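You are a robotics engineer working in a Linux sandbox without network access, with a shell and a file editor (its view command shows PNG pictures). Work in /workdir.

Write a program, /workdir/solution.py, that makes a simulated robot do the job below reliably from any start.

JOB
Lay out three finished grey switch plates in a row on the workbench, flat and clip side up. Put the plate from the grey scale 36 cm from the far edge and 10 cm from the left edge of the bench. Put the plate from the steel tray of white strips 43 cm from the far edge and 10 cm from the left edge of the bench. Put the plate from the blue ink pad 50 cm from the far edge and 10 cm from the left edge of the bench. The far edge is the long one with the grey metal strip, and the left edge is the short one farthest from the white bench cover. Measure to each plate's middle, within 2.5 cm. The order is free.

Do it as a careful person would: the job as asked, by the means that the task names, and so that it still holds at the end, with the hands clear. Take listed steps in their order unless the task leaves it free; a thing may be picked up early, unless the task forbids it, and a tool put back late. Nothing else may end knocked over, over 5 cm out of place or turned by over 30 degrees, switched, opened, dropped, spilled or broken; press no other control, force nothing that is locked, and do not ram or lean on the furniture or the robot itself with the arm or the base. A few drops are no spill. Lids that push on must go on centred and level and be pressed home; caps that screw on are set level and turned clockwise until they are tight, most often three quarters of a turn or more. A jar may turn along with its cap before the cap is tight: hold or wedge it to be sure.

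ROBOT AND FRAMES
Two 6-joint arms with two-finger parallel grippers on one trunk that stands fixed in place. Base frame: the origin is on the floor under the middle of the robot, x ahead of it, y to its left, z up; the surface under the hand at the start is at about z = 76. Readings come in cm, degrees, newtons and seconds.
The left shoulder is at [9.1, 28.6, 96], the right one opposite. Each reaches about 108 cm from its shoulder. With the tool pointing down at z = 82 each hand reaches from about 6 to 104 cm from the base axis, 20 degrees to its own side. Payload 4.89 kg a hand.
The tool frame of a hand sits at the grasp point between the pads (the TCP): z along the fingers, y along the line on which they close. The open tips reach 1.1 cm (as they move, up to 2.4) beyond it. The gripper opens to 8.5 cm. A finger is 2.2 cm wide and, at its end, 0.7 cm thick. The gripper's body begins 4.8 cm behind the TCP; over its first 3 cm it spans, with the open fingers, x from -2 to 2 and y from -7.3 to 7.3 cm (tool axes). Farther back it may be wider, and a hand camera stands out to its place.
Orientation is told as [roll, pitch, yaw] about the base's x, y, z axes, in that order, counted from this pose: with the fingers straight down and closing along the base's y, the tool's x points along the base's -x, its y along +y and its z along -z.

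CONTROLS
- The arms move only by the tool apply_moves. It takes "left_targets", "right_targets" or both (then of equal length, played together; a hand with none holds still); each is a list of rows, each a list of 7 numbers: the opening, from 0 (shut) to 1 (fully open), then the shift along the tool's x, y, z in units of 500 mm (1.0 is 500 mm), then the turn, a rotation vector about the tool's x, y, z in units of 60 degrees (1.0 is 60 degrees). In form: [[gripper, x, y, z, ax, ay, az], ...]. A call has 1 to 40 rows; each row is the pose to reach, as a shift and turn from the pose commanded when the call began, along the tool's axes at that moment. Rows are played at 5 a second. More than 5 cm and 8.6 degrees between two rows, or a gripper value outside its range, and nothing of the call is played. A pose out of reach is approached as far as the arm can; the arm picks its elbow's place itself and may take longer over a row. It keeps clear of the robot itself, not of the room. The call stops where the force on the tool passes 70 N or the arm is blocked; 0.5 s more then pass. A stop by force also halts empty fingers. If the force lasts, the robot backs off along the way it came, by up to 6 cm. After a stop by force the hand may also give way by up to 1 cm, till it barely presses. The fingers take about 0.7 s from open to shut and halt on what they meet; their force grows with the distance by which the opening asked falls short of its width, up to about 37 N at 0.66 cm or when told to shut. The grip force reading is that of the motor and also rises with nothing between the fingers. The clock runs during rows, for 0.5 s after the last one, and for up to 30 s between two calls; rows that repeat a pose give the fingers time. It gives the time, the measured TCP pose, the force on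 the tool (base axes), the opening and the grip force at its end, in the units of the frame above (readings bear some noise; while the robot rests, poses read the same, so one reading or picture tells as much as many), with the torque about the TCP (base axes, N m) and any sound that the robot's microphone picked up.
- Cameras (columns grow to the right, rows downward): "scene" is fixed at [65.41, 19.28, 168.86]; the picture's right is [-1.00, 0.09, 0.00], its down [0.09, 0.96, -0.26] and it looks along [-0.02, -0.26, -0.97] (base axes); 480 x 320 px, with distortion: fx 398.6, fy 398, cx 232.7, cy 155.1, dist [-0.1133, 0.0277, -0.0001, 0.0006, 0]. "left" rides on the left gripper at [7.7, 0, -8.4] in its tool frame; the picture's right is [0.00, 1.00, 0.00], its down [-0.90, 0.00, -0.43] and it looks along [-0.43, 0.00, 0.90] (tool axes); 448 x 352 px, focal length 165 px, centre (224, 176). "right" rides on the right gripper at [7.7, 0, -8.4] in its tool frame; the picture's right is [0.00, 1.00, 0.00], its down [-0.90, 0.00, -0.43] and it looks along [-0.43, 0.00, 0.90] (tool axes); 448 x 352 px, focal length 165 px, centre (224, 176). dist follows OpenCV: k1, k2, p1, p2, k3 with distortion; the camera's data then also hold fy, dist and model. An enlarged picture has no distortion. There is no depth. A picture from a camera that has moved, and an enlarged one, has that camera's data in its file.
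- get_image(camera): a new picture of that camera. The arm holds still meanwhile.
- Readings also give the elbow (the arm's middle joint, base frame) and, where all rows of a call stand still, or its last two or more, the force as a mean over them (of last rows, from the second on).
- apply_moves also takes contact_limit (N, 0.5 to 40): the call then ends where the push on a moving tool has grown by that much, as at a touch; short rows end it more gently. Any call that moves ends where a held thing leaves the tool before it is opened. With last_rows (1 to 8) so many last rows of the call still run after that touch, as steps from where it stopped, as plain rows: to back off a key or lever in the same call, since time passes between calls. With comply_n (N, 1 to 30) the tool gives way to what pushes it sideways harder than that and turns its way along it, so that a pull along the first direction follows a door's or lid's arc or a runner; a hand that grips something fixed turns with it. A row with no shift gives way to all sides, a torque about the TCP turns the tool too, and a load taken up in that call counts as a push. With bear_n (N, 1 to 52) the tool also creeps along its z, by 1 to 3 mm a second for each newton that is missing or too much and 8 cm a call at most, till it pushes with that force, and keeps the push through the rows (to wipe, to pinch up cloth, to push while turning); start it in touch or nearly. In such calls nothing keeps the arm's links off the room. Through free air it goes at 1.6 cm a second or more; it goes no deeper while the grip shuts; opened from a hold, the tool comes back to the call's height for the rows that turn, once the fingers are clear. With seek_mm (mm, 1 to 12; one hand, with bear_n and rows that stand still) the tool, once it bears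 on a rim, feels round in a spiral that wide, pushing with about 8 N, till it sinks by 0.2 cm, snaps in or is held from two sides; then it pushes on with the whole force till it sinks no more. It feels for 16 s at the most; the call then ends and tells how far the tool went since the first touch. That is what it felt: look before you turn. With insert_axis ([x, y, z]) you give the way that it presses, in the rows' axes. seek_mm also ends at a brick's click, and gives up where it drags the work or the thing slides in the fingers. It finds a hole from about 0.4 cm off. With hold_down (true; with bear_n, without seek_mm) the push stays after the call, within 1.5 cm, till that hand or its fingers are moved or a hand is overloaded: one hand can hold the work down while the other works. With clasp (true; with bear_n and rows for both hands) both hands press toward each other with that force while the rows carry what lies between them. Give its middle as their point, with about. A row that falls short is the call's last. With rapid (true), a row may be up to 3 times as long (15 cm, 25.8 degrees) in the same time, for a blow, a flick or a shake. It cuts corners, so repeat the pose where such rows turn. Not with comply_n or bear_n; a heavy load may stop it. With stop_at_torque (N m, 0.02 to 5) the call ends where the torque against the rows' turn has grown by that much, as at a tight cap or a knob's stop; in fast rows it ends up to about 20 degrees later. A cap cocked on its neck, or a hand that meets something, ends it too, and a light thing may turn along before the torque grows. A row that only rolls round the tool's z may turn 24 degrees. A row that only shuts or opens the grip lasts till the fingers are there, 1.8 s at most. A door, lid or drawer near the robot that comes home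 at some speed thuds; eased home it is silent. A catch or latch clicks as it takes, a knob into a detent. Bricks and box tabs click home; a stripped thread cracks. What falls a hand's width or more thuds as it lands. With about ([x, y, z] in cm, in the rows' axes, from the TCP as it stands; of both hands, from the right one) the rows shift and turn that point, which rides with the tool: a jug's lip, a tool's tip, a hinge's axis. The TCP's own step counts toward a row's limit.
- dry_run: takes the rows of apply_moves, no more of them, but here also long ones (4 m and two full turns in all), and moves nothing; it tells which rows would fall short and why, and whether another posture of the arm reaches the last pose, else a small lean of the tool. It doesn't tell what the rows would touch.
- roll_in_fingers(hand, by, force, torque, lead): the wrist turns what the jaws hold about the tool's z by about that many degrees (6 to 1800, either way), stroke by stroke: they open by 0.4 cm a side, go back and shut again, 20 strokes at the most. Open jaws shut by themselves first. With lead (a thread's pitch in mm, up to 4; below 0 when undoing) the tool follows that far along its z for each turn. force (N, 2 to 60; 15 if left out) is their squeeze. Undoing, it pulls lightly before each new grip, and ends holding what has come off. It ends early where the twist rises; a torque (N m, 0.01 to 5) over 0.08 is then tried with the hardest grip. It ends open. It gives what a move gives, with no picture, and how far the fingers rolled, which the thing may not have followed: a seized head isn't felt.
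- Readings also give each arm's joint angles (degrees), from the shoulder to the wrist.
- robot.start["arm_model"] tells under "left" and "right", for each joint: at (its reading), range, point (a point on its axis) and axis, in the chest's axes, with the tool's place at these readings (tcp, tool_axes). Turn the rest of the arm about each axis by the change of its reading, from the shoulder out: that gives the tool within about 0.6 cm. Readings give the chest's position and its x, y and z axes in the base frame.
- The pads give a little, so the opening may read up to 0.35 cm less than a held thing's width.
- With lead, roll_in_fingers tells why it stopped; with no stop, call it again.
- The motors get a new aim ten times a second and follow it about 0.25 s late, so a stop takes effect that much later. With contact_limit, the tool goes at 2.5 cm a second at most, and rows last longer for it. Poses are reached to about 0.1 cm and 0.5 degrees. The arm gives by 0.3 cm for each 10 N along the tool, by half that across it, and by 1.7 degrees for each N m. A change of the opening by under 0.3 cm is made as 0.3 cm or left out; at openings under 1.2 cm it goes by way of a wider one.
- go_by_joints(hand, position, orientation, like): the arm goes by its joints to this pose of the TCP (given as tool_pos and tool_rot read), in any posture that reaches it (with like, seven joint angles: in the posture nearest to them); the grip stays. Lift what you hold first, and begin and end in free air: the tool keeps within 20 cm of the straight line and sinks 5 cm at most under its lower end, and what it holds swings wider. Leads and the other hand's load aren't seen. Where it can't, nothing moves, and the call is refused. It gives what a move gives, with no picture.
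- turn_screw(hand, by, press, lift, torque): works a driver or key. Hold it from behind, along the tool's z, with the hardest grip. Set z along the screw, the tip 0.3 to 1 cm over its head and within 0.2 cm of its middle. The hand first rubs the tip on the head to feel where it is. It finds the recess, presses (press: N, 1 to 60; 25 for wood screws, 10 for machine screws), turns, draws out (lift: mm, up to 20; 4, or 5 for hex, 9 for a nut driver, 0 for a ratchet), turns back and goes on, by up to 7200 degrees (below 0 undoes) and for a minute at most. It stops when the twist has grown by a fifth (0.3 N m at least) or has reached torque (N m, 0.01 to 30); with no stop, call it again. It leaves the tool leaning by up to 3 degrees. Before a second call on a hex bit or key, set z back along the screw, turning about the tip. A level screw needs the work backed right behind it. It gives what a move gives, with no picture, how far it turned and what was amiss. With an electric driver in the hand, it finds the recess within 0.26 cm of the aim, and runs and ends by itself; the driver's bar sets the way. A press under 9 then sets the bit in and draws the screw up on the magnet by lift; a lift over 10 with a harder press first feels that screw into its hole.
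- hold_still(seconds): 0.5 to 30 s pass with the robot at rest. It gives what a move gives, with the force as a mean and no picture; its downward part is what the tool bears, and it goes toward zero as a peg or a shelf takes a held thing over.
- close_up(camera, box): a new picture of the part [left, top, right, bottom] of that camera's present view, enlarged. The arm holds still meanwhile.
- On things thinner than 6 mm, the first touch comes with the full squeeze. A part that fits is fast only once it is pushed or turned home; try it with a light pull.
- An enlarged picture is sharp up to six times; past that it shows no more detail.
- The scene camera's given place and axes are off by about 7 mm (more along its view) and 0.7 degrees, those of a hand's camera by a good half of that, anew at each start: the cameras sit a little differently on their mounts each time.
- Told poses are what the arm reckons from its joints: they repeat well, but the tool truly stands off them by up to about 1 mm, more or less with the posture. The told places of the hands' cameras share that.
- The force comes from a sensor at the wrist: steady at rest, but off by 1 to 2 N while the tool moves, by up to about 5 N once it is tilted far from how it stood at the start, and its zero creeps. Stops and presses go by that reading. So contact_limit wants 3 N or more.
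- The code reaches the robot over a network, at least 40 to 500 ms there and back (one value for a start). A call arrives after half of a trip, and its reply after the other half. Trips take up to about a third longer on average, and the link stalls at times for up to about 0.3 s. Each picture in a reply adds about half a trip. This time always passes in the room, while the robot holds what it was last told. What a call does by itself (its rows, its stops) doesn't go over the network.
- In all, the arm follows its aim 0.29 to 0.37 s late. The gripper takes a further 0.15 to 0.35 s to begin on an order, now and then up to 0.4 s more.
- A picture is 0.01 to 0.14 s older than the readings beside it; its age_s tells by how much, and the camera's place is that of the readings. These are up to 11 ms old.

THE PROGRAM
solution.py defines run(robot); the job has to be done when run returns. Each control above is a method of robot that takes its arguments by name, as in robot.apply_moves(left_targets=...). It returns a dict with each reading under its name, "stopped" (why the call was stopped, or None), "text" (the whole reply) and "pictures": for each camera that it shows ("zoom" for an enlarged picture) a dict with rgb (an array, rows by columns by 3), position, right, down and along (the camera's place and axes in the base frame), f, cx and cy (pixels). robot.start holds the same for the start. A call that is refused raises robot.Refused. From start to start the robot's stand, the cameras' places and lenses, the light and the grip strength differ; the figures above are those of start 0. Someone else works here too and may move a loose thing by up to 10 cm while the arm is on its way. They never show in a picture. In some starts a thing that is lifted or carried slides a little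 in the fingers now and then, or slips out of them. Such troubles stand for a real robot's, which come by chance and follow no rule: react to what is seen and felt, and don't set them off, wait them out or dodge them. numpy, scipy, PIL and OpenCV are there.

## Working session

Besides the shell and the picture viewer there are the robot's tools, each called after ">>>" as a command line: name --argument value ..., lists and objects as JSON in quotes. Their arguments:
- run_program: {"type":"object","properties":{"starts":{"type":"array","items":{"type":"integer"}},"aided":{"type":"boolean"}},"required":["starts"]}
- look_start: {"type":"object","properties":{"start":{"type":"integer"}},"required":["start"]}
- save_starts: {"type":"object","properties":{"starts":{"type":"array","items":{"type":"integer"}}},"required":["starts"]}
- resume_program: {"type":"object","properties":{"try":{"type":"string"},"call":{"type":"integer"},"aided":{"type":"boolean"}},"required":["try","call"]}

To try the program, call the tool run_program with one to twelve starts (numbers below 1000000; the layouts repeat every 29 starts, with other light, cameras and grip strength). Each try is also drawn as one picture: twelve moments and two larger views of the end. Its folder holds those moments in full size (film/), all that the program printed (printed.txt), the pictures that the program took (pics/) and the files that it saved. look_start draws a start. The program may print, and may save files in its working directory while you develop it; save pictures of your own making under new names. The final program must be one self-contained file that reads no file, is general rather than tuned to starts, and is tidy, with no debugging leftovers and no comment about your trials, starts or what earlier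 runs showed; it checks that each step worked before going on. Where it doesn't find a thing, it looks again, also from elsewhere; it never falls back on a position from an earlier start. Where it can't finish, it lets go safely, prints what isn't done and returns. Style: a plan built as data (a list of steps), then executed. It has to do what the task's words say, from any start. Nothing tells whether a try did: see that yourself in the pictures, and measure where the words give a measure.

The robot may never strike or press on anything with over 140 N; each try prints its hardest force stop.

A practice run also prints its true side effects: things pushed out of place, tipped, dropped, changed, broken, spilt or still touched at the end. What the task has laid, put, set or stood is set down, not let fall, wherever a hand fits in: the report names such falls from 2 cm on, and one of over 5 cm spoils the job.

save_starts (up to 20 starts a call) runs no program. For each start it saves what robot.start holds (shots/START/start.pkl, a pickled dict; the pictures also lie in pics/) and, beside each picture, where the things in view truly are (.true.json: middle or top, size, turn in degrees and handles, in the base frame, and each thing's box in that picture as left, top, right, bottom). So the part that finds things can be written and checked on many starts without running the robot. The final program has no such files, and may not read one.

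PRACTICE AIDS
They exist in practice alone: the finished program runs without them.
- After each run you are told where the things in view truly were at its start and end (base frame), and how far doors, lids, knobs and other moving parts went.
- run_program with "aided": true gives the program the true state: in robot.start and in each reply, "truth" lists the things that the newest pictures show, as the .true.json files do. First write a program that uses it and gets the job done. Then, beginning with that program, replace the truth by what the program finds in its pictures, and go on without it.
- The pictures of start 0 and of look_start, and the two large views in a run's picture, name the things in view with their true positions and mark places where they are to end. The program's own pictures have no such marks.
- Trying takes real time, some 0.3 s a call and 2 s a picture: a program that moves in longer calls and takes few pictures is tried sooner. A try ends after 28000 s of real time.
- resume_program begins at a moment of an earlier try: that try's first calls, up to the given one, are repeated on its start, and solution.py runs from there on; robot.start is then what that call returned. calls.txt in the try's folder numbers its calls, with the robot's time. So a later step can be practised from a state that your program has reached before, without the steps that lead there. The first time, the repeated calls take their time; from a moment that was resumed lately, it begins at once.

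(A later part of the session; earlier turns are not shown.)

```bash
cd /workdir && cat dev/clean.py
```

```text
"""Lay the three switch plates in a row on the workbench, flat and clip side up.

The scene camera tells the plates apart by what they lie on. The left hand's camera, once it is
calibrated on a plate, measures the bench's edges and each plate. The left hand carries the plates
one by one, low over the bench, sets them down by feel and looks at the result.

Lengths are in cm and angles in degrees, in the robot's base frame unless noted.
"""
from dataclasses import dataclass, replace

import cv2
import numpy as np
from scipy import ndimage
from scipy.spatial.transform import Rotation

# Where each plate is to lie: its distance from the bench's far edge and from its left edge.
PLACES = {"scale": (36, 10), "tray": (43, 10), "ink pad": (50, 10)}

UP = np.array([0.0, 0.0, 1.0])
BENCH_Z = 76.0
LENGTH, WIDTH, THICKNESS = 3.7, 1.7, 0.5
# A plate's clip side as nested rectangles: from, to (along the plate), half width, brightness.
CLIP_SIDE = [
    (-0.16, 1.76, 0.71, 0.85),
    (-0.11, 1.37, 0.49, 0.33),
    (-0.06, 0.32, 0.44, 0.78),
    (0.95, 1.33, 0.44, 0.72),
    (0.54, 0.73, 0.10, 1.00),
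]
# How far a plate may be from a sighting by the hand's camera, and from a rough place.
FINE, ROUGH = 1.3, 4.0

# The area in front of the robot that is searched, and the spots of it that the hand looks at.
AREA_CENTRE, AREA_RADIUS = np.array([68.0, 0.0, BENCH_Z + 2]), 45
AREA_SPOTS = [(-23, 10), (0, 10), (23, 10), (23, -12), (0, -12), (-23, -12)]
PARKED = {"left": (55, 45, 105), "right": (45, -50, 105)}

# Where the looked-at point is in the tool's frame.
NEAR_VIEW, FAR_VIEW = np.array([0.0, 0.0, 6.0]), np.array([5.0, 0.0, 22.0])
# Leaning the fingers away from the robot lengthens its reach.
LEANS = (0, -8, -16, -24, -32, -40)
# Yaw and lean of the views that calibrate the hand's camera.
CALIBRATION_VIEWS = ((0, 0), (-50, 0), (0, 25), (50, 0), (0, -20))
# Grips in the order tried: by the long sides instead of the ends, and shift along the pads.
GRIPS = ((False, 0.0), (True, 0.0), (False, 0.7), (False, -0.7))
# Leans at pick-up and at set-down that turn a plate on by one side.
ROLLS = {"back": (-30, 55), "edge": (-15, 35)}

FULL_GAP, SPARE_GAP, SQUEEZE = 8.5, 1.8, 0.9
CARRY_Z = BENCH_Z + 6.0
ATTEMPTS = 12


class Setback(Exception):
    """A step did not have the result that it should."""


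@dataclass
class Plate:
    """Middle of a plate's upper face, heading of its length, the side that is up, and doubt."""
    top: np.ndarray
    heading: float = 90.0
    side: str = "clip"
    doubt: float = FINE

    @property
    def height(self):
        return WIDTH if self.side == "edge" else THICKNESS


# ---------------------------------------------------------------- geometry

def direction(degrees):
    return np.array([np.cos(np.radians(degrees)), np.sin(np.radians(degrees)), 0.0])


def fold(degrees):
    """The same line's angle between -90 and 90 degrees."""
    return (degrees + 90.0) % 180.0 - 90.0


def apart(a, b):
    return float(np.hypot(a[0] - b[0], a[1] - b[1]))


def at_height(point, z):
    return np.array([point[0], point[1], z])


def attitude(yaw=0.0, lean=0.0, roll=0.0):
    """The tool's axes as columns; with no turn the fingers point down and close along y."""
    turn = Rotation.from_euler("xyz", [roll, lean, yaw], degrees=True)
    return turn.as_matrix() @ np.diag([-1.0, 1.0, -1.0])


def tip_length(gap):
    """How far the fingertips reach beyond the TCP."""
    return np.interp(gap, [1.7, 2.5, 3.6, 4.25, 5.1, 5.9, 6.85, 8.5],
                     [2.46, 2.44, 2.33, 2.26, 2.11, 1.96, 1.72, 1.1])


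def tip_depth(axes, gap):
    """How far the lowest corner of the fingertips lies under the TCP."""
    return -axes[2, 2] * tip_length(gap) + 1.1 * abs(axes[2, 0])


def level_grid(centre, heading, half_along, half_across, step):
    along, across = (step * np.arange(-round(half / step), round(half / step) + 1)
                     for half in (half_along, half_across))
    return (centre + along[:, None, None] * direction(heading)
            + across[None, :, None] * direction(heading + 90))


# ---------------------------------------------------------------- pictures

def project(pic, points):
    rel = np.asarray(points, float) - pic["position"]
    depth = np.maximum(rel @ pic["along"], 1e-3)
    x, y = rel @ pic["right"] / depth, rel @ pic["down"] / depth
    if pic.get("dist") is not None:
        k1, k2, p1, p2, k3 = pic["dist"]
        r = np.minimum(x * x + y * y, 1.5)
        gain = 1 + k1 * r + k2 * r ** 2 + k3 * r ** 3
        x, y = (x * gain + 2 * p1 * x * y + p2 * (r + 2 * x * x),
                y * gain + 2 * p2 * x * y + p1 * (r + 2 * y * y))
    return pic["cx"] + pic["f"] * x, pic["cy"] + pic.get("fy", pic["f"]) * y


def pixels_per_cm(pic, point):
    return pic["f"] / max((point - pic["position"]) @ pic["along"], 1.0)


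def along_ray(pic, point, z):
    """Where the camera's ray through a point meets the height z."""
    ray = point - pic["position"]
    return pic["position"] + ray * (z - pic["position"][2]) / ray[2]


def box_round(pic, point):
    """The part of a picture to enlarge for a plate at a point."""
    size = np.array(pic["rgb"].shape[1::-1])
    half = size / 2 * np.clip(11 * pixels_per_cm(pic, point) / size[0], 1 / 6, 1)
    middle = np.clip(project(pic, point), half, size - half)
    return [round(edge) for edge in (*(middle - half), *(middle + half))]


def sample(pic, grid, blur):
    """Colours at a grid of points, blurred by so many cm, and which of them are in view."""
    sigma = blur * min(pixels_per_cm(pic, grid.mean((0, 1))), 60)
    rgb = cv2.GaussianBlur(pic["rgb"].astype(np.float32), (0, 0), sigma)
    u, v = (np.clip(c, -9, 9999).astype(np.float32) for c in project(pic, grid))
    in_view = (u >= 0) & (u <= rgb.shape[1] - 1) & (v >= 0) & (v <= rgb.shape[0] - 1)
    if pic["camera"] != "scene":
        x, y = (u - pic["cx"]) / pic["f"], (v - pic["cy"]) / pic["f"]
        in_view &= (y < 0.08) | ((abs(x) < 0.18) & (y < 0.5))      # not behind the gripper
    return cv2.remap(rgb, u, v, cv2.INTER_LINEAR, borderMode=cv2.BORDER_REPLICATE), in_view


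def tints(rgb):
    """Green and yellow tint of each pixel; shade hardly changes them."""
    r, g, b = np.moveaxis(np.log(rgb + 25.0), -1, 0)
    return g - 0.6 * r - 0.4 * b - 0.3 * np.maximum(b - r - 0.3, 0), g - b


def find_blobs(pic, centre, radius):
    """Plate-sized patches that are greener than all four sides round them, strongest first."""
    step = 0.2
    grid = level_grid(centre, 0, radius + 2, radius + 2, step)
    rgb, in_view = sample(pic, grid, step / 2)
    green = tints(rgb)[0]
    window = level_grid(np.zeros(3), 0, 3.4, 3.4, step)
    headings = np.arange(0.0, 180.0, 15.0)
    scores = []
    for heading in headings:
        u, v = window @ direction(heading), window @ direction(heading + 90)
        areas = [(abs(u) < 1.7) & (abs(v) < 0.7)]
        for sign in (-1, 1):
            areas.append((abs(u - 2.7 * sign) < 0.5) & (abs(v) < 1.0))
            areas.append((abs(v - 1.7 * sign) < 0.5) & (abs(u) < 1.7))
        means = [cv2.filter2D(green, -1, (area / area.sum()).astype(np.float32)) for area in areas]
        scores.append(means[0] - np.max(means[1:], 0))
    best, heading = np.max(scores, 0), headings[np.argmax(scores, 0)]
    peaks = (in_view & (best > 0.012) & (best == ndimage.maximum_filter(best, round(2.5 / step)))
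             & (np.linalg.norm(grid - centre, axis=-1) < radius))
    return [Plate(grid[peaks][k], heading[peaks][k]) for k in np.argsort(-best[peaks])]


def support_of(pic, plate):
    """What a plate lies on, told from its surroundings: blue, even grey or striped white."""
    grid = level_grid(plate.top, plate.heading, 5, 5, 0.2)
    rgb = sample(pic, grid, 0.1)[0]
    u, v = (abs((grid - plate.top) @ direction(plate.heading + turn)) for turn in (0, 90))
    beside = ((u > 2.4) | (v > 1.4)) & (u < 3.6) & (v < 2.4)
    ring = abs(np.hypot(u, v) - 3.8) < 1.2
    logs = np.log(rgb + 25.0)
    red, green, blue = np.median(logs[beside], 0)
    if blue - red > 0.35 and blue - green > 0.2:
        return "ink pad"
    grey = logs.mean(2)
    texture = abs(grey - cv2.GaussianBlur(grey, (0, 0), 4))[ring]
    if abs(blue - red) < 0.36 and np.median(rgb[ring]) > 70:
        if np.percentile(texture, 90) < 0.04:
            return "scale"
        if np.median(texture) > 0.1:
            return "tray"
    return None


def match_clip_side(pic, guess, turns, reach):
    """The plate near a guess whose brightness steps fit those of the clip side best, and how
    well its whole face correlates with the clip side there."""
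    step, blur = 0.05, 0.12
    half = np.array([LENGTH, WIDTH]) / 2 - 0.15
    u, v, _ = np.moveaxis(level_grid(np.zeros(3), 0, *half, step), -1, 0)
    drawn = np.ones(u.shape, np.float32)
    for start, end, half_width, brightness in CLIP_SIDE:
        cover = (np.clip(np.minimum(u - start, end - u) / step + 0.5, 0, 1)
                 * np.clip((half_width - abs(v)) / step + 0.5, 0, 1))
        drawn += cover * (brightness - drawn)
    drawn = ndimage.gaussian_filter(drawn, np.hypot(blur, 1 / pixels_per_cm(pic, guess.top)) / step)
    matches = []
    for heading in guess.heading + np.add.outer([0, 180], turns).ravel():
        grey = sample(pic, level_grid(guess.top, heading, *(half + reach), step), blur)[0].mean(2)
        fit = cv2.matchTemplate(np.diff(grey, axis=0), np.diff(drawn, axis=0), cv2.TM_CCOEFF_NORMED)
        matches.append((fit, grey, heading))
    fit, grey, heading = max(matches, key=lambda match: match[0].max())
    along, across = step * (np.unravel_index(fit.argmax(), fit.shape) - np.array(fit.shape) // 2)
    top = guess.top + along * direction(heading) + across * direction(heading + 90)
    return Plate(top, heading), cv2.matchTemplate(grey, drawn, cv2.TM_CCOEFF_NORMED).max()


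def square_up(pic, plate):
    """The plate, with the heading along which its long sides look sharpest."""
    def sharpness(heading):
        rgb = sample(pic, level_grid(plate.top, heading, 1.6, 1.1, 0.04), 0.04)[0]
        return (np.diff(rgb.mean(0), axis=0) ** 2).sum()
    return replace(plate, heading=max(plate.heading + np.arange(-8, 9), key=sharpness))


def range_by_length(pic, plate):
    """The plate, with its distance from the camera corrected by how long it looks."""
    step, overshoot = 0.02, []
    for heading in (plate.heading, plate.heading + 180):
        end = plate.top + LENGTH / 2 * direction(heading)
        foot = along_ray(pic, end - plate.height * UP, end[2])
        end += max((foot - end) @ direction(heading), 0) * direction(heading)
        across = 0.1 if plate.side == "edge" else 0.45
        rgb = sample(pic, level_grid(end, heading, 0.44, across, step), step)[0]
        logs = np.log(rgb.mean(1) + 25.0)
        chroma = logs - logs.mean(1, keepdims=True)
        contrast = chroma @ (chroma[:8].mean(0) - chroma[-8:].mean(0))
        slope = np.maximum(-ndimage.gaussian_filter1d(contrast, 2, order=1), 1e-6)
        offsets = step * (np.arange(len(slope)) - len(slope) // 2)
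        overshoot.append(np.average(offsets, weights=slope ** 3))
    middle = plate.top + (overshoot[0] - overshoot[1]) / 2 * direction(plate.heading)
    ray = (middle - pic["position"]) * LENGTH / (LENGTH + sum(overshoot))
    return replace(plate, top=pic["position"] + ray)


def match_outline(pic, guess):
    """A plate that shows no clip, told by the size of its outline: on its back or on edge."""
    step = 0.05
    grid = level_grid(guess.top, 0, 3.6, 3.6, step)
    green = tints(sample(pic, grid, 0.06)[0])[0]
    offset = np.linalg.norm(grid - guess.top, axis=-1)
    level = (np.percentile(green[offset < 1.6], 85) + np.median(green[offset > 2.6])) / 2
    labels, count = ndimage.label(ndimage.binary_opening(green > level, iterations=2))
    votes = np.bincount(labels[offset < 1.0], minlength=count + 1)[1:]
    if not votes.any():
        return None
    points = grid[labels == votes.argmax() + 1][:, :2]
    middle, sides, heading = cv2.minAreaRect(points.astype(np.float32))
    width, length = sorted(np.add(sides, step))
    filled = len(points) * step ** 2 / (length * width)
    if not (3.2 < length < 5.0 and 0.4 < width < 2.4 and filled > 0.8):
        return None
    plate = Plate(at_height(middle, guess.top[2]), heading + 90 * (sides[1] > sides[0]),
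                  "back" if width > 0.41 * length else "edge")
    half = plate.height / 2 * UP
    outline = plate.top
    for _ in range(2):
        centre = along_ray(pic, outline, plate.top[2] - half[2])
        plate = range_by_length(pic, replace(plate, top=centre + half))
        outline = plate.top - half
    return plate


def has_plate_tint(pic, plate):
    """Whether a plate's face is grey, and greener than all four sides round it."""
    green = tints(sample(pic, level_grid(plate.top, plate.heading, 2.6, 1.6, 0.1), 0.08)[0])[0]
    inside = np.percentile(green[10:-10, 14:-14], 70)
    sides = green[:3, 9:-9], green[-3:, 9:-9], green[10:-10, :3], green[10:-10, -3:]
    return inside > max(-0.04, *(side.mean() + 0.018 for side in sides))


def roughness(pic, plate):
    """How much fine pattern a flat plate's face shows; the back is smooth."""
    rgb = sample(pic, level_grid(plate.top, plate.heading, 1.5, 0.55, 0.05), 0.05)[0]
    grey = np.log(rgb.mean(2) + 25.0)
    return (grey - cv2.GaussianBlur(grey, (0, 0), 4)).std()


def measure_plate(pic, guess):
    """The plate at a guess in an enlarged picture, or None if that is no plate."""
    plate, _ = match_clip_side(pic, guess, np.arange(-18, 19, 6), 0.7)
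    plate, likeness = match_clip_side(pic, range_by_length(pic, plate), np.arange(-4, 5, 2), 0.2)
    if likeness > 0.8:
        plate = range_by_length(pic, square_up(pic, plate))
    else:
        plate = match_outline(pic, guess)
        if plate and plate.side == "back" and roughness(pic, plate) > 0.05:
            plate.side = "clip"     # a glint on the clip hides its usual pattern
    return plate if plate and has_plate_tint(pic, plate) else None


def find_edge(pic, inner, outward):
    """The bench's edge beyond a point on the bench, as the straight line where the wood's tint
    ends: a point on it and its outward heading, or None."""
    step, half_depth, half_length = 0.2, 22.0, 20.0
    kernel = np.r_[np.ones(4), 0, -np.ones(4)] / 4
    best, edge = 0.12, None
    for heading in outward + np.arange(-15, 15.1, 0.5):
        middle = inner + half_depth * direction(heading)
        grid = level_grid(middle, heading, half_depth, half_length, step)[:, ::2]
        rgb, in_view = sample(pic, grid, step / 2)
        green, yellow = tints(rgb)
        drop = np.clip(ndimage.correlate1d(4 * green + yellow, kernel, axis=0), -0.3, 0.5)
        usable = ndimage.minimum_filter1d(in_view, len(kernel), axis=0)
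        score = (drop * usable).sum(1) / np.maximum(usable.sum(1), 0.6 * usable.shape[1])
        if score.max() > best:
            best, edge = score.max(), (grid[score.argmax()].mean(0), heading)
< truncated lines 333-385 >
... [self.gap / FULL_GAP, 0, 0, 0, 0, 0, 0]
        self.reply = self.robot.apply_moves(**{f"{self.side}_targets": [row]})

    def park(self):
        self.move(np.array(PARKED[self.side], float), attitude())

    def view(self, point, stand_off, yaws=(0.0,)):
        """Bring a point before the camera, as upright as the reach allows; False if it can't."""
        point = at_height(point, max(point[2], BENCH_Z + THICKNESS))
        for axes in (attitude(yaw, lean) for yaw in yaws for lean in LEANS):
            if self.reaches(point - axes @ stand_off, axes):
                self.move(point - axes @ stand_off, axes)
                return True
        return False

    def feel_down(self, surface):
        """Sink to a light touch and give the height of the fingertips there. A touch well above
        the expected surface counts only if it repeats."""
        axes, was_holding = self.axes, self.holding
        depth = tip_depth(axes, self.opening)
        target = at_height(self.position, surface + depth - 1.0)
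        for _ in range(3):
            before = self.position[2]
            self.reply = self.robot.apply_moves(**self.rows_to(target, axes, 0.25), contact_limit=3)
            if (self.position[2] - depth < surface + 0.4 or before - self.position[2] < 0.15
                    or self.holding != was_holding):
                break
        return self.position[2] - depth

    def let_go(self):
        """Set down what is held, open, and rise clear of it."""
        if self.holding:
            self.feel_down(BENCH_Z)
        self.set_gap(min(self.opening + SPARE_GAP, LENGTH + SPARE_GAP))
        self.move(self.position + 4 * UP)
        self.gap = LENGTH + SPARE_GAP


# ---------------------------------------------------------------- the job

class Job:
    """What is known about the bench and the plates, and the steps of the plan."""

    def __init__(self, robot):
        self.robot = robot
        self.hand, self.idle_hand = Hand(robot, "left"), Hand(robot, "right")
        self.camera_error = np.zeros(3)     # of the hand's camera, in the tool's frame
        self.plates = {}                    # each plate as last known
        self.goals = {}
        self.goal_heading = None

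    # Looking

    def picture(self, camera="left", box=None):
        if box is None:
            pic = self.robot.get_image(camera=camera)["pictures"][camera]
        else:
            pic = self.robot.close_up(camera=camera, box=box)["pictures"]["zoom"]
        error = 0 if camera == "scene" else self.hand.axes @ self.camera_error
        return dict(pic, camera=camera, position=pic["position"] + error)

    def examine(self, pic, blob):
        """The plate that a close-up shows at a blob of a picture just taken, or None."""
        plate = measure_plate(self.picture(pic["camera"], box_round(pic, blob.top)), blob)
        if plate and pic["camera"] == "scene":
            return replace(plate, top=along_ray(pic, plate.top, blob.top[2]), doubt=ROUGH)
        return plate if plate and -2 < plate.top[2] - BENCH_Z < 6 else None

    def sight(self, name, pic, centre, radius):
        """The plate in a round part of a picture that is none of the other plates, or None."""
        others = [plate for key, plate in self.plates.items() if key != name]
        without_clip = None
        for blob in find_blobs(pic, centre, radius)[:6]:
            plate = self.examine(pic, blob)
            if plate and all(apart(plate.top, other.top) > max(plate.doubt, other.doubt)
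                             for other in others):
                if plate.side == "clip":
                    return plate
                without_clip = without_clip or plate
        return without_clip

    def overviews(self):
        """Pictures of the whole area: with the arms out of the way, then from the hand."""
        self.idle_hand.park()
        self.hand.park()
        yield self.picture("scene"), AREA_CENTRE, AREA_RADIUS
        for x, y in AREA_SPOTS:
            spot = AREA_CENTRE + [x, y, 0]
            if self.hand.view(spot, FAR_VIEW):
                yield self.picture(), spot, 18

    def guesses(self, name):
        """Where a plate may be, from looks ever farther from where it was last known."""
        last = self.plates[name]
        if last.doubt <= FINE:
            yield last
        for x, y in ((0, 0), (-8, 0), (8, 0), (0, 10), (0, -10)):
            if self.hand.view(last.top + [x, y, 0], FAR_VIEW):
                yield self.sight(name, self.picture(), last.top, 15)
        for overview in self.overviews():
            yield self.sight(name, *overview)

    def locate(self, name):
        """Find a plate and measure it from close above, till a look confirms the one before."""
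        if name not in self.plates:
            raise Setback("the plate was never seen")
        for guess in self.guesses(name):
            for _ in range(4):
                if not (guess and self.hand.view(guess.top, NEAR_VIEW, (fold(guess.heading - 90), 0))):
                    break
                plate = self.sight(name, self.picture(), guess.top, 5)
                if (plate and np.linalg.norm(plate.top - guess.top) < 0.8
                        and abs(fold(plate.heading - guess.heading)) < 8):
                    self.plates[name] = plate
                    return plate
                guess = plate
        raise Setback("the plate is nowhere to be seen")

    def name_plates(self, pic, centre, radius):
        """Note the plates that a picture shows on their supports; True once all are known."""
        for blob in find_blobs(pic, centre, radius):
            name = support_of(pic, blob)
            plate = name and name not in self.plates and self.examine(pic, blob)
            if plate and plate.side == "clip":
                self.plates[name] = replace(plate, doubt=ROUGH)
        return len(self.plates) == len(PLACES)

    def measure_edge(self, outward):
        """The bench's edge beyond the plates, once two views agree: a point and its heading."""
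        tops, way = np.array([plate.top for plate in self.plates.values()]), direction(outward)
        inner = at_height(tops.mean(0) + way * np.max((tops - tops.mean(0)) @ way), BENCH_Z)
        earlier = []
        for beyond in (10, 5, 15, 0, 20, 30):
            edge = (self.hand.view(inner + beyond * way, FAR_VIEW)
                    and find_edge(self.picture(), inner, outward))
            if not edge:
                continue
            for point, heading in earlier:
                if abs((point - edge[0]) @ way) < 0.8 and abs(heading - edge[1]) < 2.5:
                    return (point + edge[0]) / 2, (heading + edge[1]) / 2
            earlier.append(edge)
        raise Setback("an edge of the bench can't be made out")

    def in_place(self, name, plate):
        return (plate.side == "clip" and apart(plate.top, self.goals[name]) < 1.0
                and plate.top[2] - THICKNESS - BENCH_Z < 0.8
                and abs(fold(plate.heading - self.goal_heading)) < 15)

    def seen_at_goal(self, name, pic):
        """Whether a picture from well above shows a plate at its goal, clip side up."""
        top = self.goals[name] + THICKNESS * UP
        plate = self.sight(name, pic, top, 3)
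        return plate and plate.side == "clip" and apart(along_ray(pic, plate.top, top[2]), top) < 1.5

    # Handling

    def pick_up(self, plate, by_sides, shift, leans):
        """Grip a plate just over what it lies on and lift it. Gives the hand's yaw and lean and
        the plate's middle in the tool's frame."""
        hand, span = self.hand, WIDTH if by_sides else LENGTH
        yaw = fold(plate.heading if by_sides else plate.heading - 90)
        for lean in leans:
            axes = attitude(yaw, lean)
            pads = np.array([shift - lean / 90, 0, tip_length(span)])
            above = at_height(plate.top - axes @ pads, plate.top[2] + 5)
            if hand.reaches(above, axes):
                break
        else:
            raise Setback("the plate is out of reach")
        hand.gap = span + SPARE_GAP
        hand.move(above, axes)
        if hand.feel_down(plate.top[2] - plate.height) > plate.top[2] + 0.4:
            raise Setback("something is under the fingers")
        lengthening = tip_depth(axes, span) - tip_depth(axes, hand.opening)
        hand.move(at_height(above, hand.position[2] + lengthening + 0.08), axes)
        hand.set_gap(span - SQUEEZE)
        if abs(hand.opening - span) > 0.45:
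            raise Setback("the fingers missed the plate")
        middle = hand.axes.T @ (plate.top - plate.height / 2 * UP - hand.position) * [1, 0, 1]
        hand.move(at_height(above, max(CARRY_Z, hand.position[2] + 1.5)), axes, step=1.5)
        return yaw, lean, middle

    def carry(self, middle, target, axes):
        """Bring the held plate's middle over a target, at the height that it has."""
        if self.hand.holding:
            self.hand.move(at_height(target - axes @ middle, self.hand.position[2]), axes, step=2.5)
        if not self.hand.holding:
            raise Setback("the plate slipped")

    def turning_place(self, name):
        """The free goal nearest to the robot, where the hand can lean over the most."""
        others = [plate.top for key, plate in self.plates.items() if key != name]
        free = [goal for goal in self.goals.values() if all(apart(goal, top) > 5 for top in others)]
        return min(free, key=np.linalg.norm, default=self.goals[name])

    def transfer(self, name, plate, misses):
        """Move a plate to its goal or, if its clip side is not up, turn it on by one side.
        After a miss the plate is gripped in another way. True if it was lifted."""
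        by_sides, shift = GRIPS[misses % len(GRIPS)]
        target, leans, roll, lifted = self.goals[name], LEANS, 0, False
        if plate.side != "clip":
            target = self.turning_place(name)
            if not misses:
                first, last = ROLLS[plate.side]
                leans, roll = (first,), last - first
        try:
            yaw, lean, middle = self.pick_up(plate, by_sides and plate.side != "edge", shift, leans)
            lifted = True
            yaw += fold(self.goal_heading - plate.heading)
            self.carry(middle, target, attitude(yaw, lean + roll))
            self.plates[name] = Plate(target + THICKNESS * UP, self.goal_heading)
        except Setback as setback:
            print(f"Trying again with the plate from the {name}: {setback}")
            self.plates[name] = Plate(at_height(self.hand.position, BENCH_Z + 1.3), doubt=ROUGH)
        self.hand.let_go()
        return lifted

    # Steps of the plan

    def identify_plates(self):
        if not (self.name_plates(self.picture("scene"), AREA_CENTRE, AREA_RADIUS)
                or any(self.name_plates(*overview) for overview in self.overviews())
                or self.plates):
            raise Setback("no plate is to be seen")
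        self.idle_hand.park()
        self.hand.gap = LENGTH + SPARE_GAP

    def calibrate_camera(self):
        """Solve for the camera's offset on its mount from views all round one plate."""
        central_first = sorted(self.plates, key=lambda key: apart(self.plates[key].top, AREA_CENTRE))
        for name in 2 * central_first:
            plate, equations, sightings = self.locate(name), [], []
            for yaw, lean in CALIBRATION_VIEWS:
                axes = attitude(fold(plate.heading - 90) + yaw, lean)
                if not self.hand.reaches(plate.top - axes @ NEAR_VIEW, axes):
                    continue
                self.hand.move(plate.top - axes @ NEAR_VIEW, axes)
                pic = self.picture()
                seen = self.sight(name, pic, plate.top, 4)
                if seen:
                    equations.append(np.hstack([np.eye(3), -self.hand.axes]))
                    sightings.append(along_ray(pic, seen.top, plate.top[2]) if yaw else seen.top)
            if len(sightings) >= len(CALIBRATION_VIEWS) - 1:
                equations, sightings = np.vstack(equations), np.hstack(sightings)
                solved = np.linalg.lstsq(equations, sightings, rcond=None)[0]
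                if abs(equations @ solved - sightings).max() < 0.3:
                    self.plates[name], self.camera_error = replace(plate, top=solved[:3]), solved[3:]
                    return
        raise Setback("the views of a plate don't agree")

    def mark_out_row(self):
        for _ in range(2):
            (on_left, left_heading), (on_far, far_heading) = map(self.measure_edge, (90, 0))
            if abs(left_heading - far_heading - 90) < 4:
                break
        else:
            raise Setback("the bench's edges don't look square")
        self.goal_heading = (left_heading + far_heading + 90) / 2
        far, left = direction(self.goal_heading - 90), direction(self.goal_heading)
        for name, (from_far, from_left) in PLACES.items():
            self.goals[name] = ((on_far @ far - from_far) * far
                                + (on_left @ left - from_left) * left + BENCH_Z * UP)

    def lay(self, name):
        misses = 0
        for _ in range(ATTEMPTS):
            plate = self.locate(name)
            if self.in_place(name, plate):
                return
            misses = 0 if self.transfer(name, plate, misses) else misses + 1
        raise Setback("it would not come to lie in its place")

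    def check_row(self):
        """Look at the row from well above, and lay again what is not in its place."""
        for rounds_left in (2, 1, 0):
            self.hand.view(np.mean(list(self.goals.values()), 0), FAR_VIEW)
            pic = self.picture()
            amiss = [name for name in PLACES if not self.seen_at_goal(name, pic)]
            if not amiss:
                return
            for name in amiss if rounds_left else []:
                self.lay(name)
        raise Setback("not in its place: the plate from the " + " and the ".join(amiss))


# Each step: what it does, the method with its arguments, and whether the rest depends on it.
PLAN = [
    ("find the plates", Job.identify_plates, (), True),
    ("calibrate the hand's camera", Job.calibrate_camera, (), False),
    ("measure out the row", Job.mark_out_row, (), True),
    *((f"lay the plate from the {name}", Job.lay, (name,), False) for name in PLACES),
    ("check the row", Job.check_row, (), False),
]


def run(robot):
    job = Job(robot)
    for number, (what, action, arguments, vital) in enumerate(PLAN):
        try:
            action(job, *arguments)
        except (Setback, robot.Refused) as trouble:
            print(f"Not done: {what} ({trouble})")
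            try:
                job.hand.let_go()
            except (Setback, robot.Refused) as further:
                print(f"The hand could not draw back ({further})")
            if vital:
                print("Not done either: " + ", ".join(step[0] for step in PLAN[number + 1:]))
                return
```

```bash
cd /workdir && ls dev runs && cat dev/mk.py && for f in dev/*trace* dev/*drops*; do echo "== $f"; cat $f; done
```

```text
dev:
a.png
b.png
clean.py
collect2.py
common.py
drops.py
fliptest.py
fp.pkl
fp2.pkl
head.py
mk.py
rows.pkl
survey.py
t_all.py
t_cal.py
t_fit.py
t_fp.py
t_fp2.py
t_fp3.py
t_head.py
t_r.py
t_rng.py
t_scene.py
t_x.py
trace.py
vision.py

runs:
003_start0
004_start0
004_start1
004_start2
004_start3
005_start2
006_start11
006_start13
006_start14
006_start15
006_start17
006_start4
006_start5
006_start6
006_start7
006_start8
007_start16
007_start9
008_start0
008_start2
009_start10
009_start12
009_start18
009_start19
009_start20
009_start5
009_start8
009_start9
010_start0
010_start1
010_start2
011_start0
011_start1
011_start2
011_start3
011_start4
011_start6
"""Build a development variant: clean source + a tail that logs."""
import sys
src=open('/workdir/dev/clean.py').read()
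tail=''.join(open(f'/workdir/dev/{n}.py').read() for n in sys.argv[1:])
open('/workdir/solution.py','w').write(src+tail)
== dev/trace.py


import pickle as _pk
_N=[]
def _f(x):
    if isinstance(x,Plate): return f"P({np.round(x.top,2).tolist()},{x.heading:.0f},{x.side})"
    if isinstance(x,np.ndarray): return str(np.round(x,2).tolist()) if x.ndim==1 else 'M'
    if isinstance(x,dict): return x.get('camera','{}')
    if isinstance(x,(tuple,list)): return '('+','.join(map(_f,x))+')'
    if isinstance(x,float): return f'{x:.2f}'
    return str(x)
def _wrap(cls,n):
    fn=getattr(cls,n)
    def w(self,*a,**k):
        try: r=fn(self,*a,**k)
        except Exception as e:
            _N.append(f"{n}{_f(a)} !! {e}"); raise
        h=self if isinstance(self,Hand) else self.hand
        _N.append(f"{h.reply['time_s']} {n}{_f(a)} -> {_f(r)} @{_f(h.position)} {h.reply[h.side+'_tool_rot']} o={h.opening} F={h.reply[h.side+'_ft_force']} {(h.reply['stopped'] or '')[:50]}"); return r
    setattr(cls,n,w)
for _n in ('move','set_gap','feel_down'): _wrap(Hand,_n)
for _n in ('examine','locate','measure_edge','pick_up','transfer'): _wrap(Job,_n)
_init=Job.__init__; _J=[]
def _i(self,robot): _init(self,robot); _J.append(self)
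Job.__init__=_i
_run=run
def run(robot):
    try: _run(robot)
    finally:
        j=_J[0]; print('cal',_f(j.camera_error),'goals',_f(list(j.goals.values())),j.goal_heading)
        open('notes.txt','w').write('\n'.join(_N))
== dev/drops.py


_carry=Job.carry; _transfer=Job.transfer; _S={}
def _t(self,name,plate,misses):
    _S['name']=name; _S['top']=plate.top.copy(); return _transfer(self,name,plate,misses)
def _c(self,middle,target,axes):
    name=_S['name']
    if name in _S or not self.hand.holding: return _carry(self,middle,target,axes)
    _S[name]=1
    rng=_S.setdefault('rng',np.random.default_rng(int(abs(self.robot.start['left_tool_pos'][0])*100)+SEED))
    d={'scale':[rng.uniform(-10.2,-8.4),2.5,0],'tray':[rng.uniform(8.6,10.4),3.7,0],'ink pad':[-2.5,rng.uniform(4.5,6.5),0]}[name]
    h=self.hand; ax=Rotation.from_euler('z',rng.choice([0,0,20,-35]),degrees=True).as_matrix()@h.axes
    h.move(at_height(_S['top']+d-ax@middle,h.position[2]),ax,step=2.5)
    h.set_gap(5.5); print('DROP',name,np.round(d,1))
    raise Setback('forced')
Job.carry=_c; Job.transfer=_t
SEED=0
```

```bash
cd /workdir && sed -n 285,350p dev/clean.py
```

```text
    return plate


def has_plate_tint(pic, plate):
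    """Whether a plate's face is grey, and greener than all four sides round it."""
    green = tints(sample(pic, level_grid(plate.top, plate.heading, 2.6, 1.6, 0.1), 0.08)[0])[0]
    inside = np.percentile(green[10:-10, 14:-14], 70)
    sides = green[:3, 9:-9], green[-3:, 9:-9], green[10:-10, :3], green[10:-10, -3:]
    return inside > max(-0.04, *(side.mean() + 0.018 for side in sides))


def roughness(pic, plate):
    """How much fine pattern a flat plate's face shows; the back is smooth."""
    rgb = sample(pic, level_grid(plate.top, plate.heading, 1.5, 0.55, 0.05), 0.05)[0]
    grey = np.log(rgb.mean(2) + 25.0)
    return (grey - cv2.GaussianBlur(grey, (0, 0), 4)).std()


def measure_plate(pic, guess):
    """The plate at a guess in an enlarged picture, or None if that is no plate."""
    plate, _ = match_clip_side(pic, guess, np.arange(-18, 19, 6), 0.7)
    plate, likeness = match_clip_side(pic, range_by_length(pic, plate), np.arange(-4, 5, 2), 0.2)
    if likeness > 0.8:
        plate = range_by_length(pic, square_up(pic, plate))
    else:
        plate = match_outline(pic, guess)
        if plate and plate.side == "back" and roughness(pic, plate) > 0.05:
            plate.side = "clip"     # a glint on the clip hides its usual pattern
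    return plate if plate and has_plate_tint(pic, plate) else None


def find_edge(pic, inner, outward):
    """The bench's edge beyond a point on the bench, as the straight line where the wood's tint
    ends: a point on it and its outward heading, or None."""
    step, half_depth, half_length = 0.2, 22.0, 20.0
    kernel = np.r_[np.ones(4), 0, -np.ones(4)] / 4
    best, edge = 0.12, None
    for heading in outward + np.arange(-15, 15.1, 0.5):
        middle = inner + half_depth * direction(heading)
        grid = level_grid(middle, heading, half_depth, half_length, step)[:, ::2]
        rgb, in_view = sample(pic, grid, step / 2)
        green, yellow = tints(rgb)
        drop = np.clip(ndimage.correlate1d(4 * green + yellow, kernel, axis=0), -0.3, 0.5)
        usable = ndimage.minimum_filter1d(in_view, len(kernel), axis=0)
        score = (drop * usable).sum(1) / np.maximum(usable.sum(1), 0.6 * usable.shape[1])
        if score.max() > best:
            best, edge = score.max(), (grid[score.argmax()].mean(0), heading)
    return edge


# ---------------------------------------------------------------- arms

class Hand:
    """One arm, moved in straight lines to poses in the base frame."""

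    def __init__(self, robot, side):
        self.robot, self.side = robot, side
        self.reply = robot.start
        self.gap = FULL_GAP

    @property
    def position(self):
        return np.array(self.reply[f"{self.side}_tool_pos"], float)

    @property
    def axes(self):
```

```bash
cd /workdir && ls runs/011_start1 runs/011_start1/pics | head -40; for s in 0 1 2 3 4 6; do echo == $s; cat runs/011_start$s/printed.txt | head -30; done
```

```text
runs/011_start1:
calls.txt
film
film.png
notes.txt
pics
printed.txt
solution.py

runs/011_start1/pics:
000_left.json
000_left.png
000_right.json
000_right.png
000_scene.json
000_scene.png
001_scene.json
001_scene.png
002_zoom.json
002_zoom.png
003_zoom.json
003_zoom.png
004_zoom.json
004_zoom.png
009_left.json
009_left.png
010_zoom.json
010_zoom.png
013_left.json
013_left.png
014_zoom.json
014_zoom.png
017_left.json
017_left.png
018_zoom.json
018_zoom.png
022_left.json
022_left.png
023_zoom.json
023_zoom.png
== 0
DROP scale [-9.   2.5  0. ]
Trying again with the plate from the scale: forced
DROP tray [8.7 3.7 0. ]
Trying again with the plate from the tray: forced
Trying again with the plate from the tray: the fingers missed the plate
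Trying again with the plate from the tray: the fingers missed the plate
Trying again with the plate from the tray: the fingers missed the plate
Trying again with the plate from the tray: the fingers missed the plate
Trying again with the plate from the tray: the fingers missed the plate
Trying again with the plate from the tray: the fingers missed the plate
Trying again with the plate from the tray: the fingers missed the plate
Trying again with the plate from the tray: the fingers missed the plate
Trying again with the plate from the tray: the fingers missed the plate
Trying again with the plate from the tray: the fingers missed the plate
Trying again with the plate from the tray: the fingers missed the plate
Not done: lay the plate from the tray (it would not come to lie in its place)
DROP ink pad [-2.5  6.1  0. ]
Trying again with the plate from the ink pad: forced
Not done: lay the plate from the ink pad (the plate is nowhere to be seen)
Trying again with the plate from the tray: the fingers missed the plate
Trying again with the plate from the tray: the fingers missed the plate
Trying again with the plate from the tray: the fingers missed the plate
Trying again with the plate from the tray: the fingers missed the plate
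Trying again with the plate from the tray: the fingers missed the plate
Trying again with the plate from the tray: the fingers missed the plate
Trying again with the plate from the tray: the fingers missed the plate
Trying again with the plate from the tray: the fingers missed the plate
Trying again with the plate from the tray: the fingers missed the plate
Trying again with the plate from the tray: the fingers missed the plate
Trying again with the plate from the tray: the fingers missed the plate
== 1
DROP scale [-9.1  2.5  0. ]
Trying again with the plate from the scale: forced
DROP tray [8.8 3.7 0. ]
Trying again with the plate from the tray: forced
Trying again with the plate from the tray: the fingers missed the plate
Trying again with the plate from the tray: the fingers missed the plate
Trying again with the plate from the tray: the fingers missed the plate
Trying again with the plate from the tray: something is under the fingers
Trying again with the plate from the tray: something is under the fingers
Trying again with the plate from the tray: the fingers missed the plate
Trying again with the plate from the tray: something is under the fingers
Trying again with the plate from the tray: the fingers missed the plate
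Trying again with the plate from the tray: the fingers missed the plate
Trying again with the plate from the tray: something is under the fingers
Trying again with the plate from the tray: something is under the fingers
Not done: lay the plate from the tray (it would not come to lie in its place)
DROP ink pad [-2.5  6.1  0. ]
Trying again with the plate from the ink pad: forced
Trying again with the plate from the tray: the fingers missed the plate
Trying again with the plate from the tray: something is under the fingers
Trying again with the plate from the tray: the fingers missed the plate
Trying again with the plate from the tray: something is under the fingers
Trying again with the plate from the tray: the fingers missed the plate
Trying again with the plate from the tray: the fingers missed the plate
Trying again with the plate from the tray: something is under the fingers
Trying again with the plate from the tray: the fingers missed the plate
Trying again with the plate from the tray: the fingers missed the plate
Trying again with the plate from the tray: the fingers missed the plate
Trying again with the plate from the tray: something is under the fingers
Trying again with the plate from the tray: the fingers missed the plate
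== 2
DROP scale [-8.9  2.5  0. ]
Trying again with the plate from the scale: forced
DROP tray [8.9 3.7 0. ]
Trying again with the plate from the tray: forced
DROP ink pad [-2.5  5.5  0. ]
Trying again with the plate from the ink pad: forced
cal [0.45, 0.13, -0.94] goals ([73.93, 9.92, 76.0],[66.93, 9.91, 76.0],[59.93, 9.89, 76.0]) 90.125
== 3
DROP scale [-8.5  2.5  0. ]
Trying again with the plate from the scale: forced
DROP tray [10.2  3.7  0. ]
Trying again with the plate from the tray: forced
Trying again with the plate from the tray: something is under the fingers
DROP ink pad [-2.5  5.9  0. ]
Trying again with the plate from the ink pad: forced
Trying again with the plate from the ink pad: the fingers missed the plate
Trying again with the plate from the ink pad: the fingers missed the plate
Trying again with the plate from the ink pad: the fingers missed the plate
Trying again with the plate from the ink pad: the fingers missed the plate
Trying again with the plate from the ink pad: the fingers missed the plate
cal [0.39, -0.03, -0.32] goals ([73.87, 14.8, 76.0],[66.87, 14.85, 76.0],[59.87, 14.89, 76.0]) 89.625
== 4
DROP scale [-8.7  2.5  0. ]
Trying again with the plate from the scale: forced
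DROP tray [10.3  3.7  0. ]
Trying again with the plate from the tray: forced
Not done: lay the plate from the tray (the plate is nowhere to be seen)
DROP ink pad [-2.5  4.9  0. ]
Trying again with the plate from the ink pad: forced
Trying again with the plate from the ink pad: stopped in row 6 (left hand): the held thing left the tool; the commanded pose is now the measured one
Not done: check the row (the plate is nowhere to be seen)
cal [0.1, -0.3, 0.57] goals ([69.05, 9.94, 76.0],[62.05, 9.97, 76.0],[55.05, 10.0, 76.0]) 89.75
== 6
DROP scale [-8.4  2.5  0. ]
Trying again with the plate from the scale: forced
DROP tray [10.1  3.7  0. ]
Trying again with the plate from the tray: forced
DROP ink pad [-2.5  6.2  0. ]
Trying again with the plate from the ink pad: forced
Trying again with the plate from the ink pad: the fingers missed the plate
Trying again with the plate from the ink pad: the fingers missed the plate
Trying again with the plate from the ink pad: the fingers missed the plate
Trying again with the plate from the ink pad: the fingers missed the plate
Trying again with the plate from the ink pad: the fingers missed the plate
Trying again with the plate from the ink pad: the fingers missed the plate
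Trying again with the plate from the ink pad: the fingers missed the plate
Trying again with the plate from the ink pad: the fingers missed the plate
Trying again with the plate from the ink pad: the fingers missed the plate
Trying again with the plate from the ink pad: the fingers missed the plate
Trying again with the plate from the ink pad: the fingers missed the plate
Not done: lay the plate from the ink pad (it would not come to lie in its place)
Trying again with the plate from the ink pad: the fingers missed the plate
Trying again with the plate from the ink pad: the fingers missed the plate
Trying again with the plate from the ink pad: the fingers missed the plate
Trying again with the plate from the ink pad: the fingers missed the plate
Trying again with the plate from the ink pad: the fingers missed the plate
Trying again with the plate from the ink pad: the fingers missed the plate
Trying again with the plate from the ink pad: the fingers missed the plate
Trying again with the plate from the ink pad: the fingers missed the plate
Trying again with the plate from the ink pad: the fingers missed the plate
Trying again with the plate from the ink pad: the fingers missed the plate
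Trying again with the plate from the ink pad: the fingers missed the plate
Trying again with the plate from the ink pad: the fingers missed the plate
```

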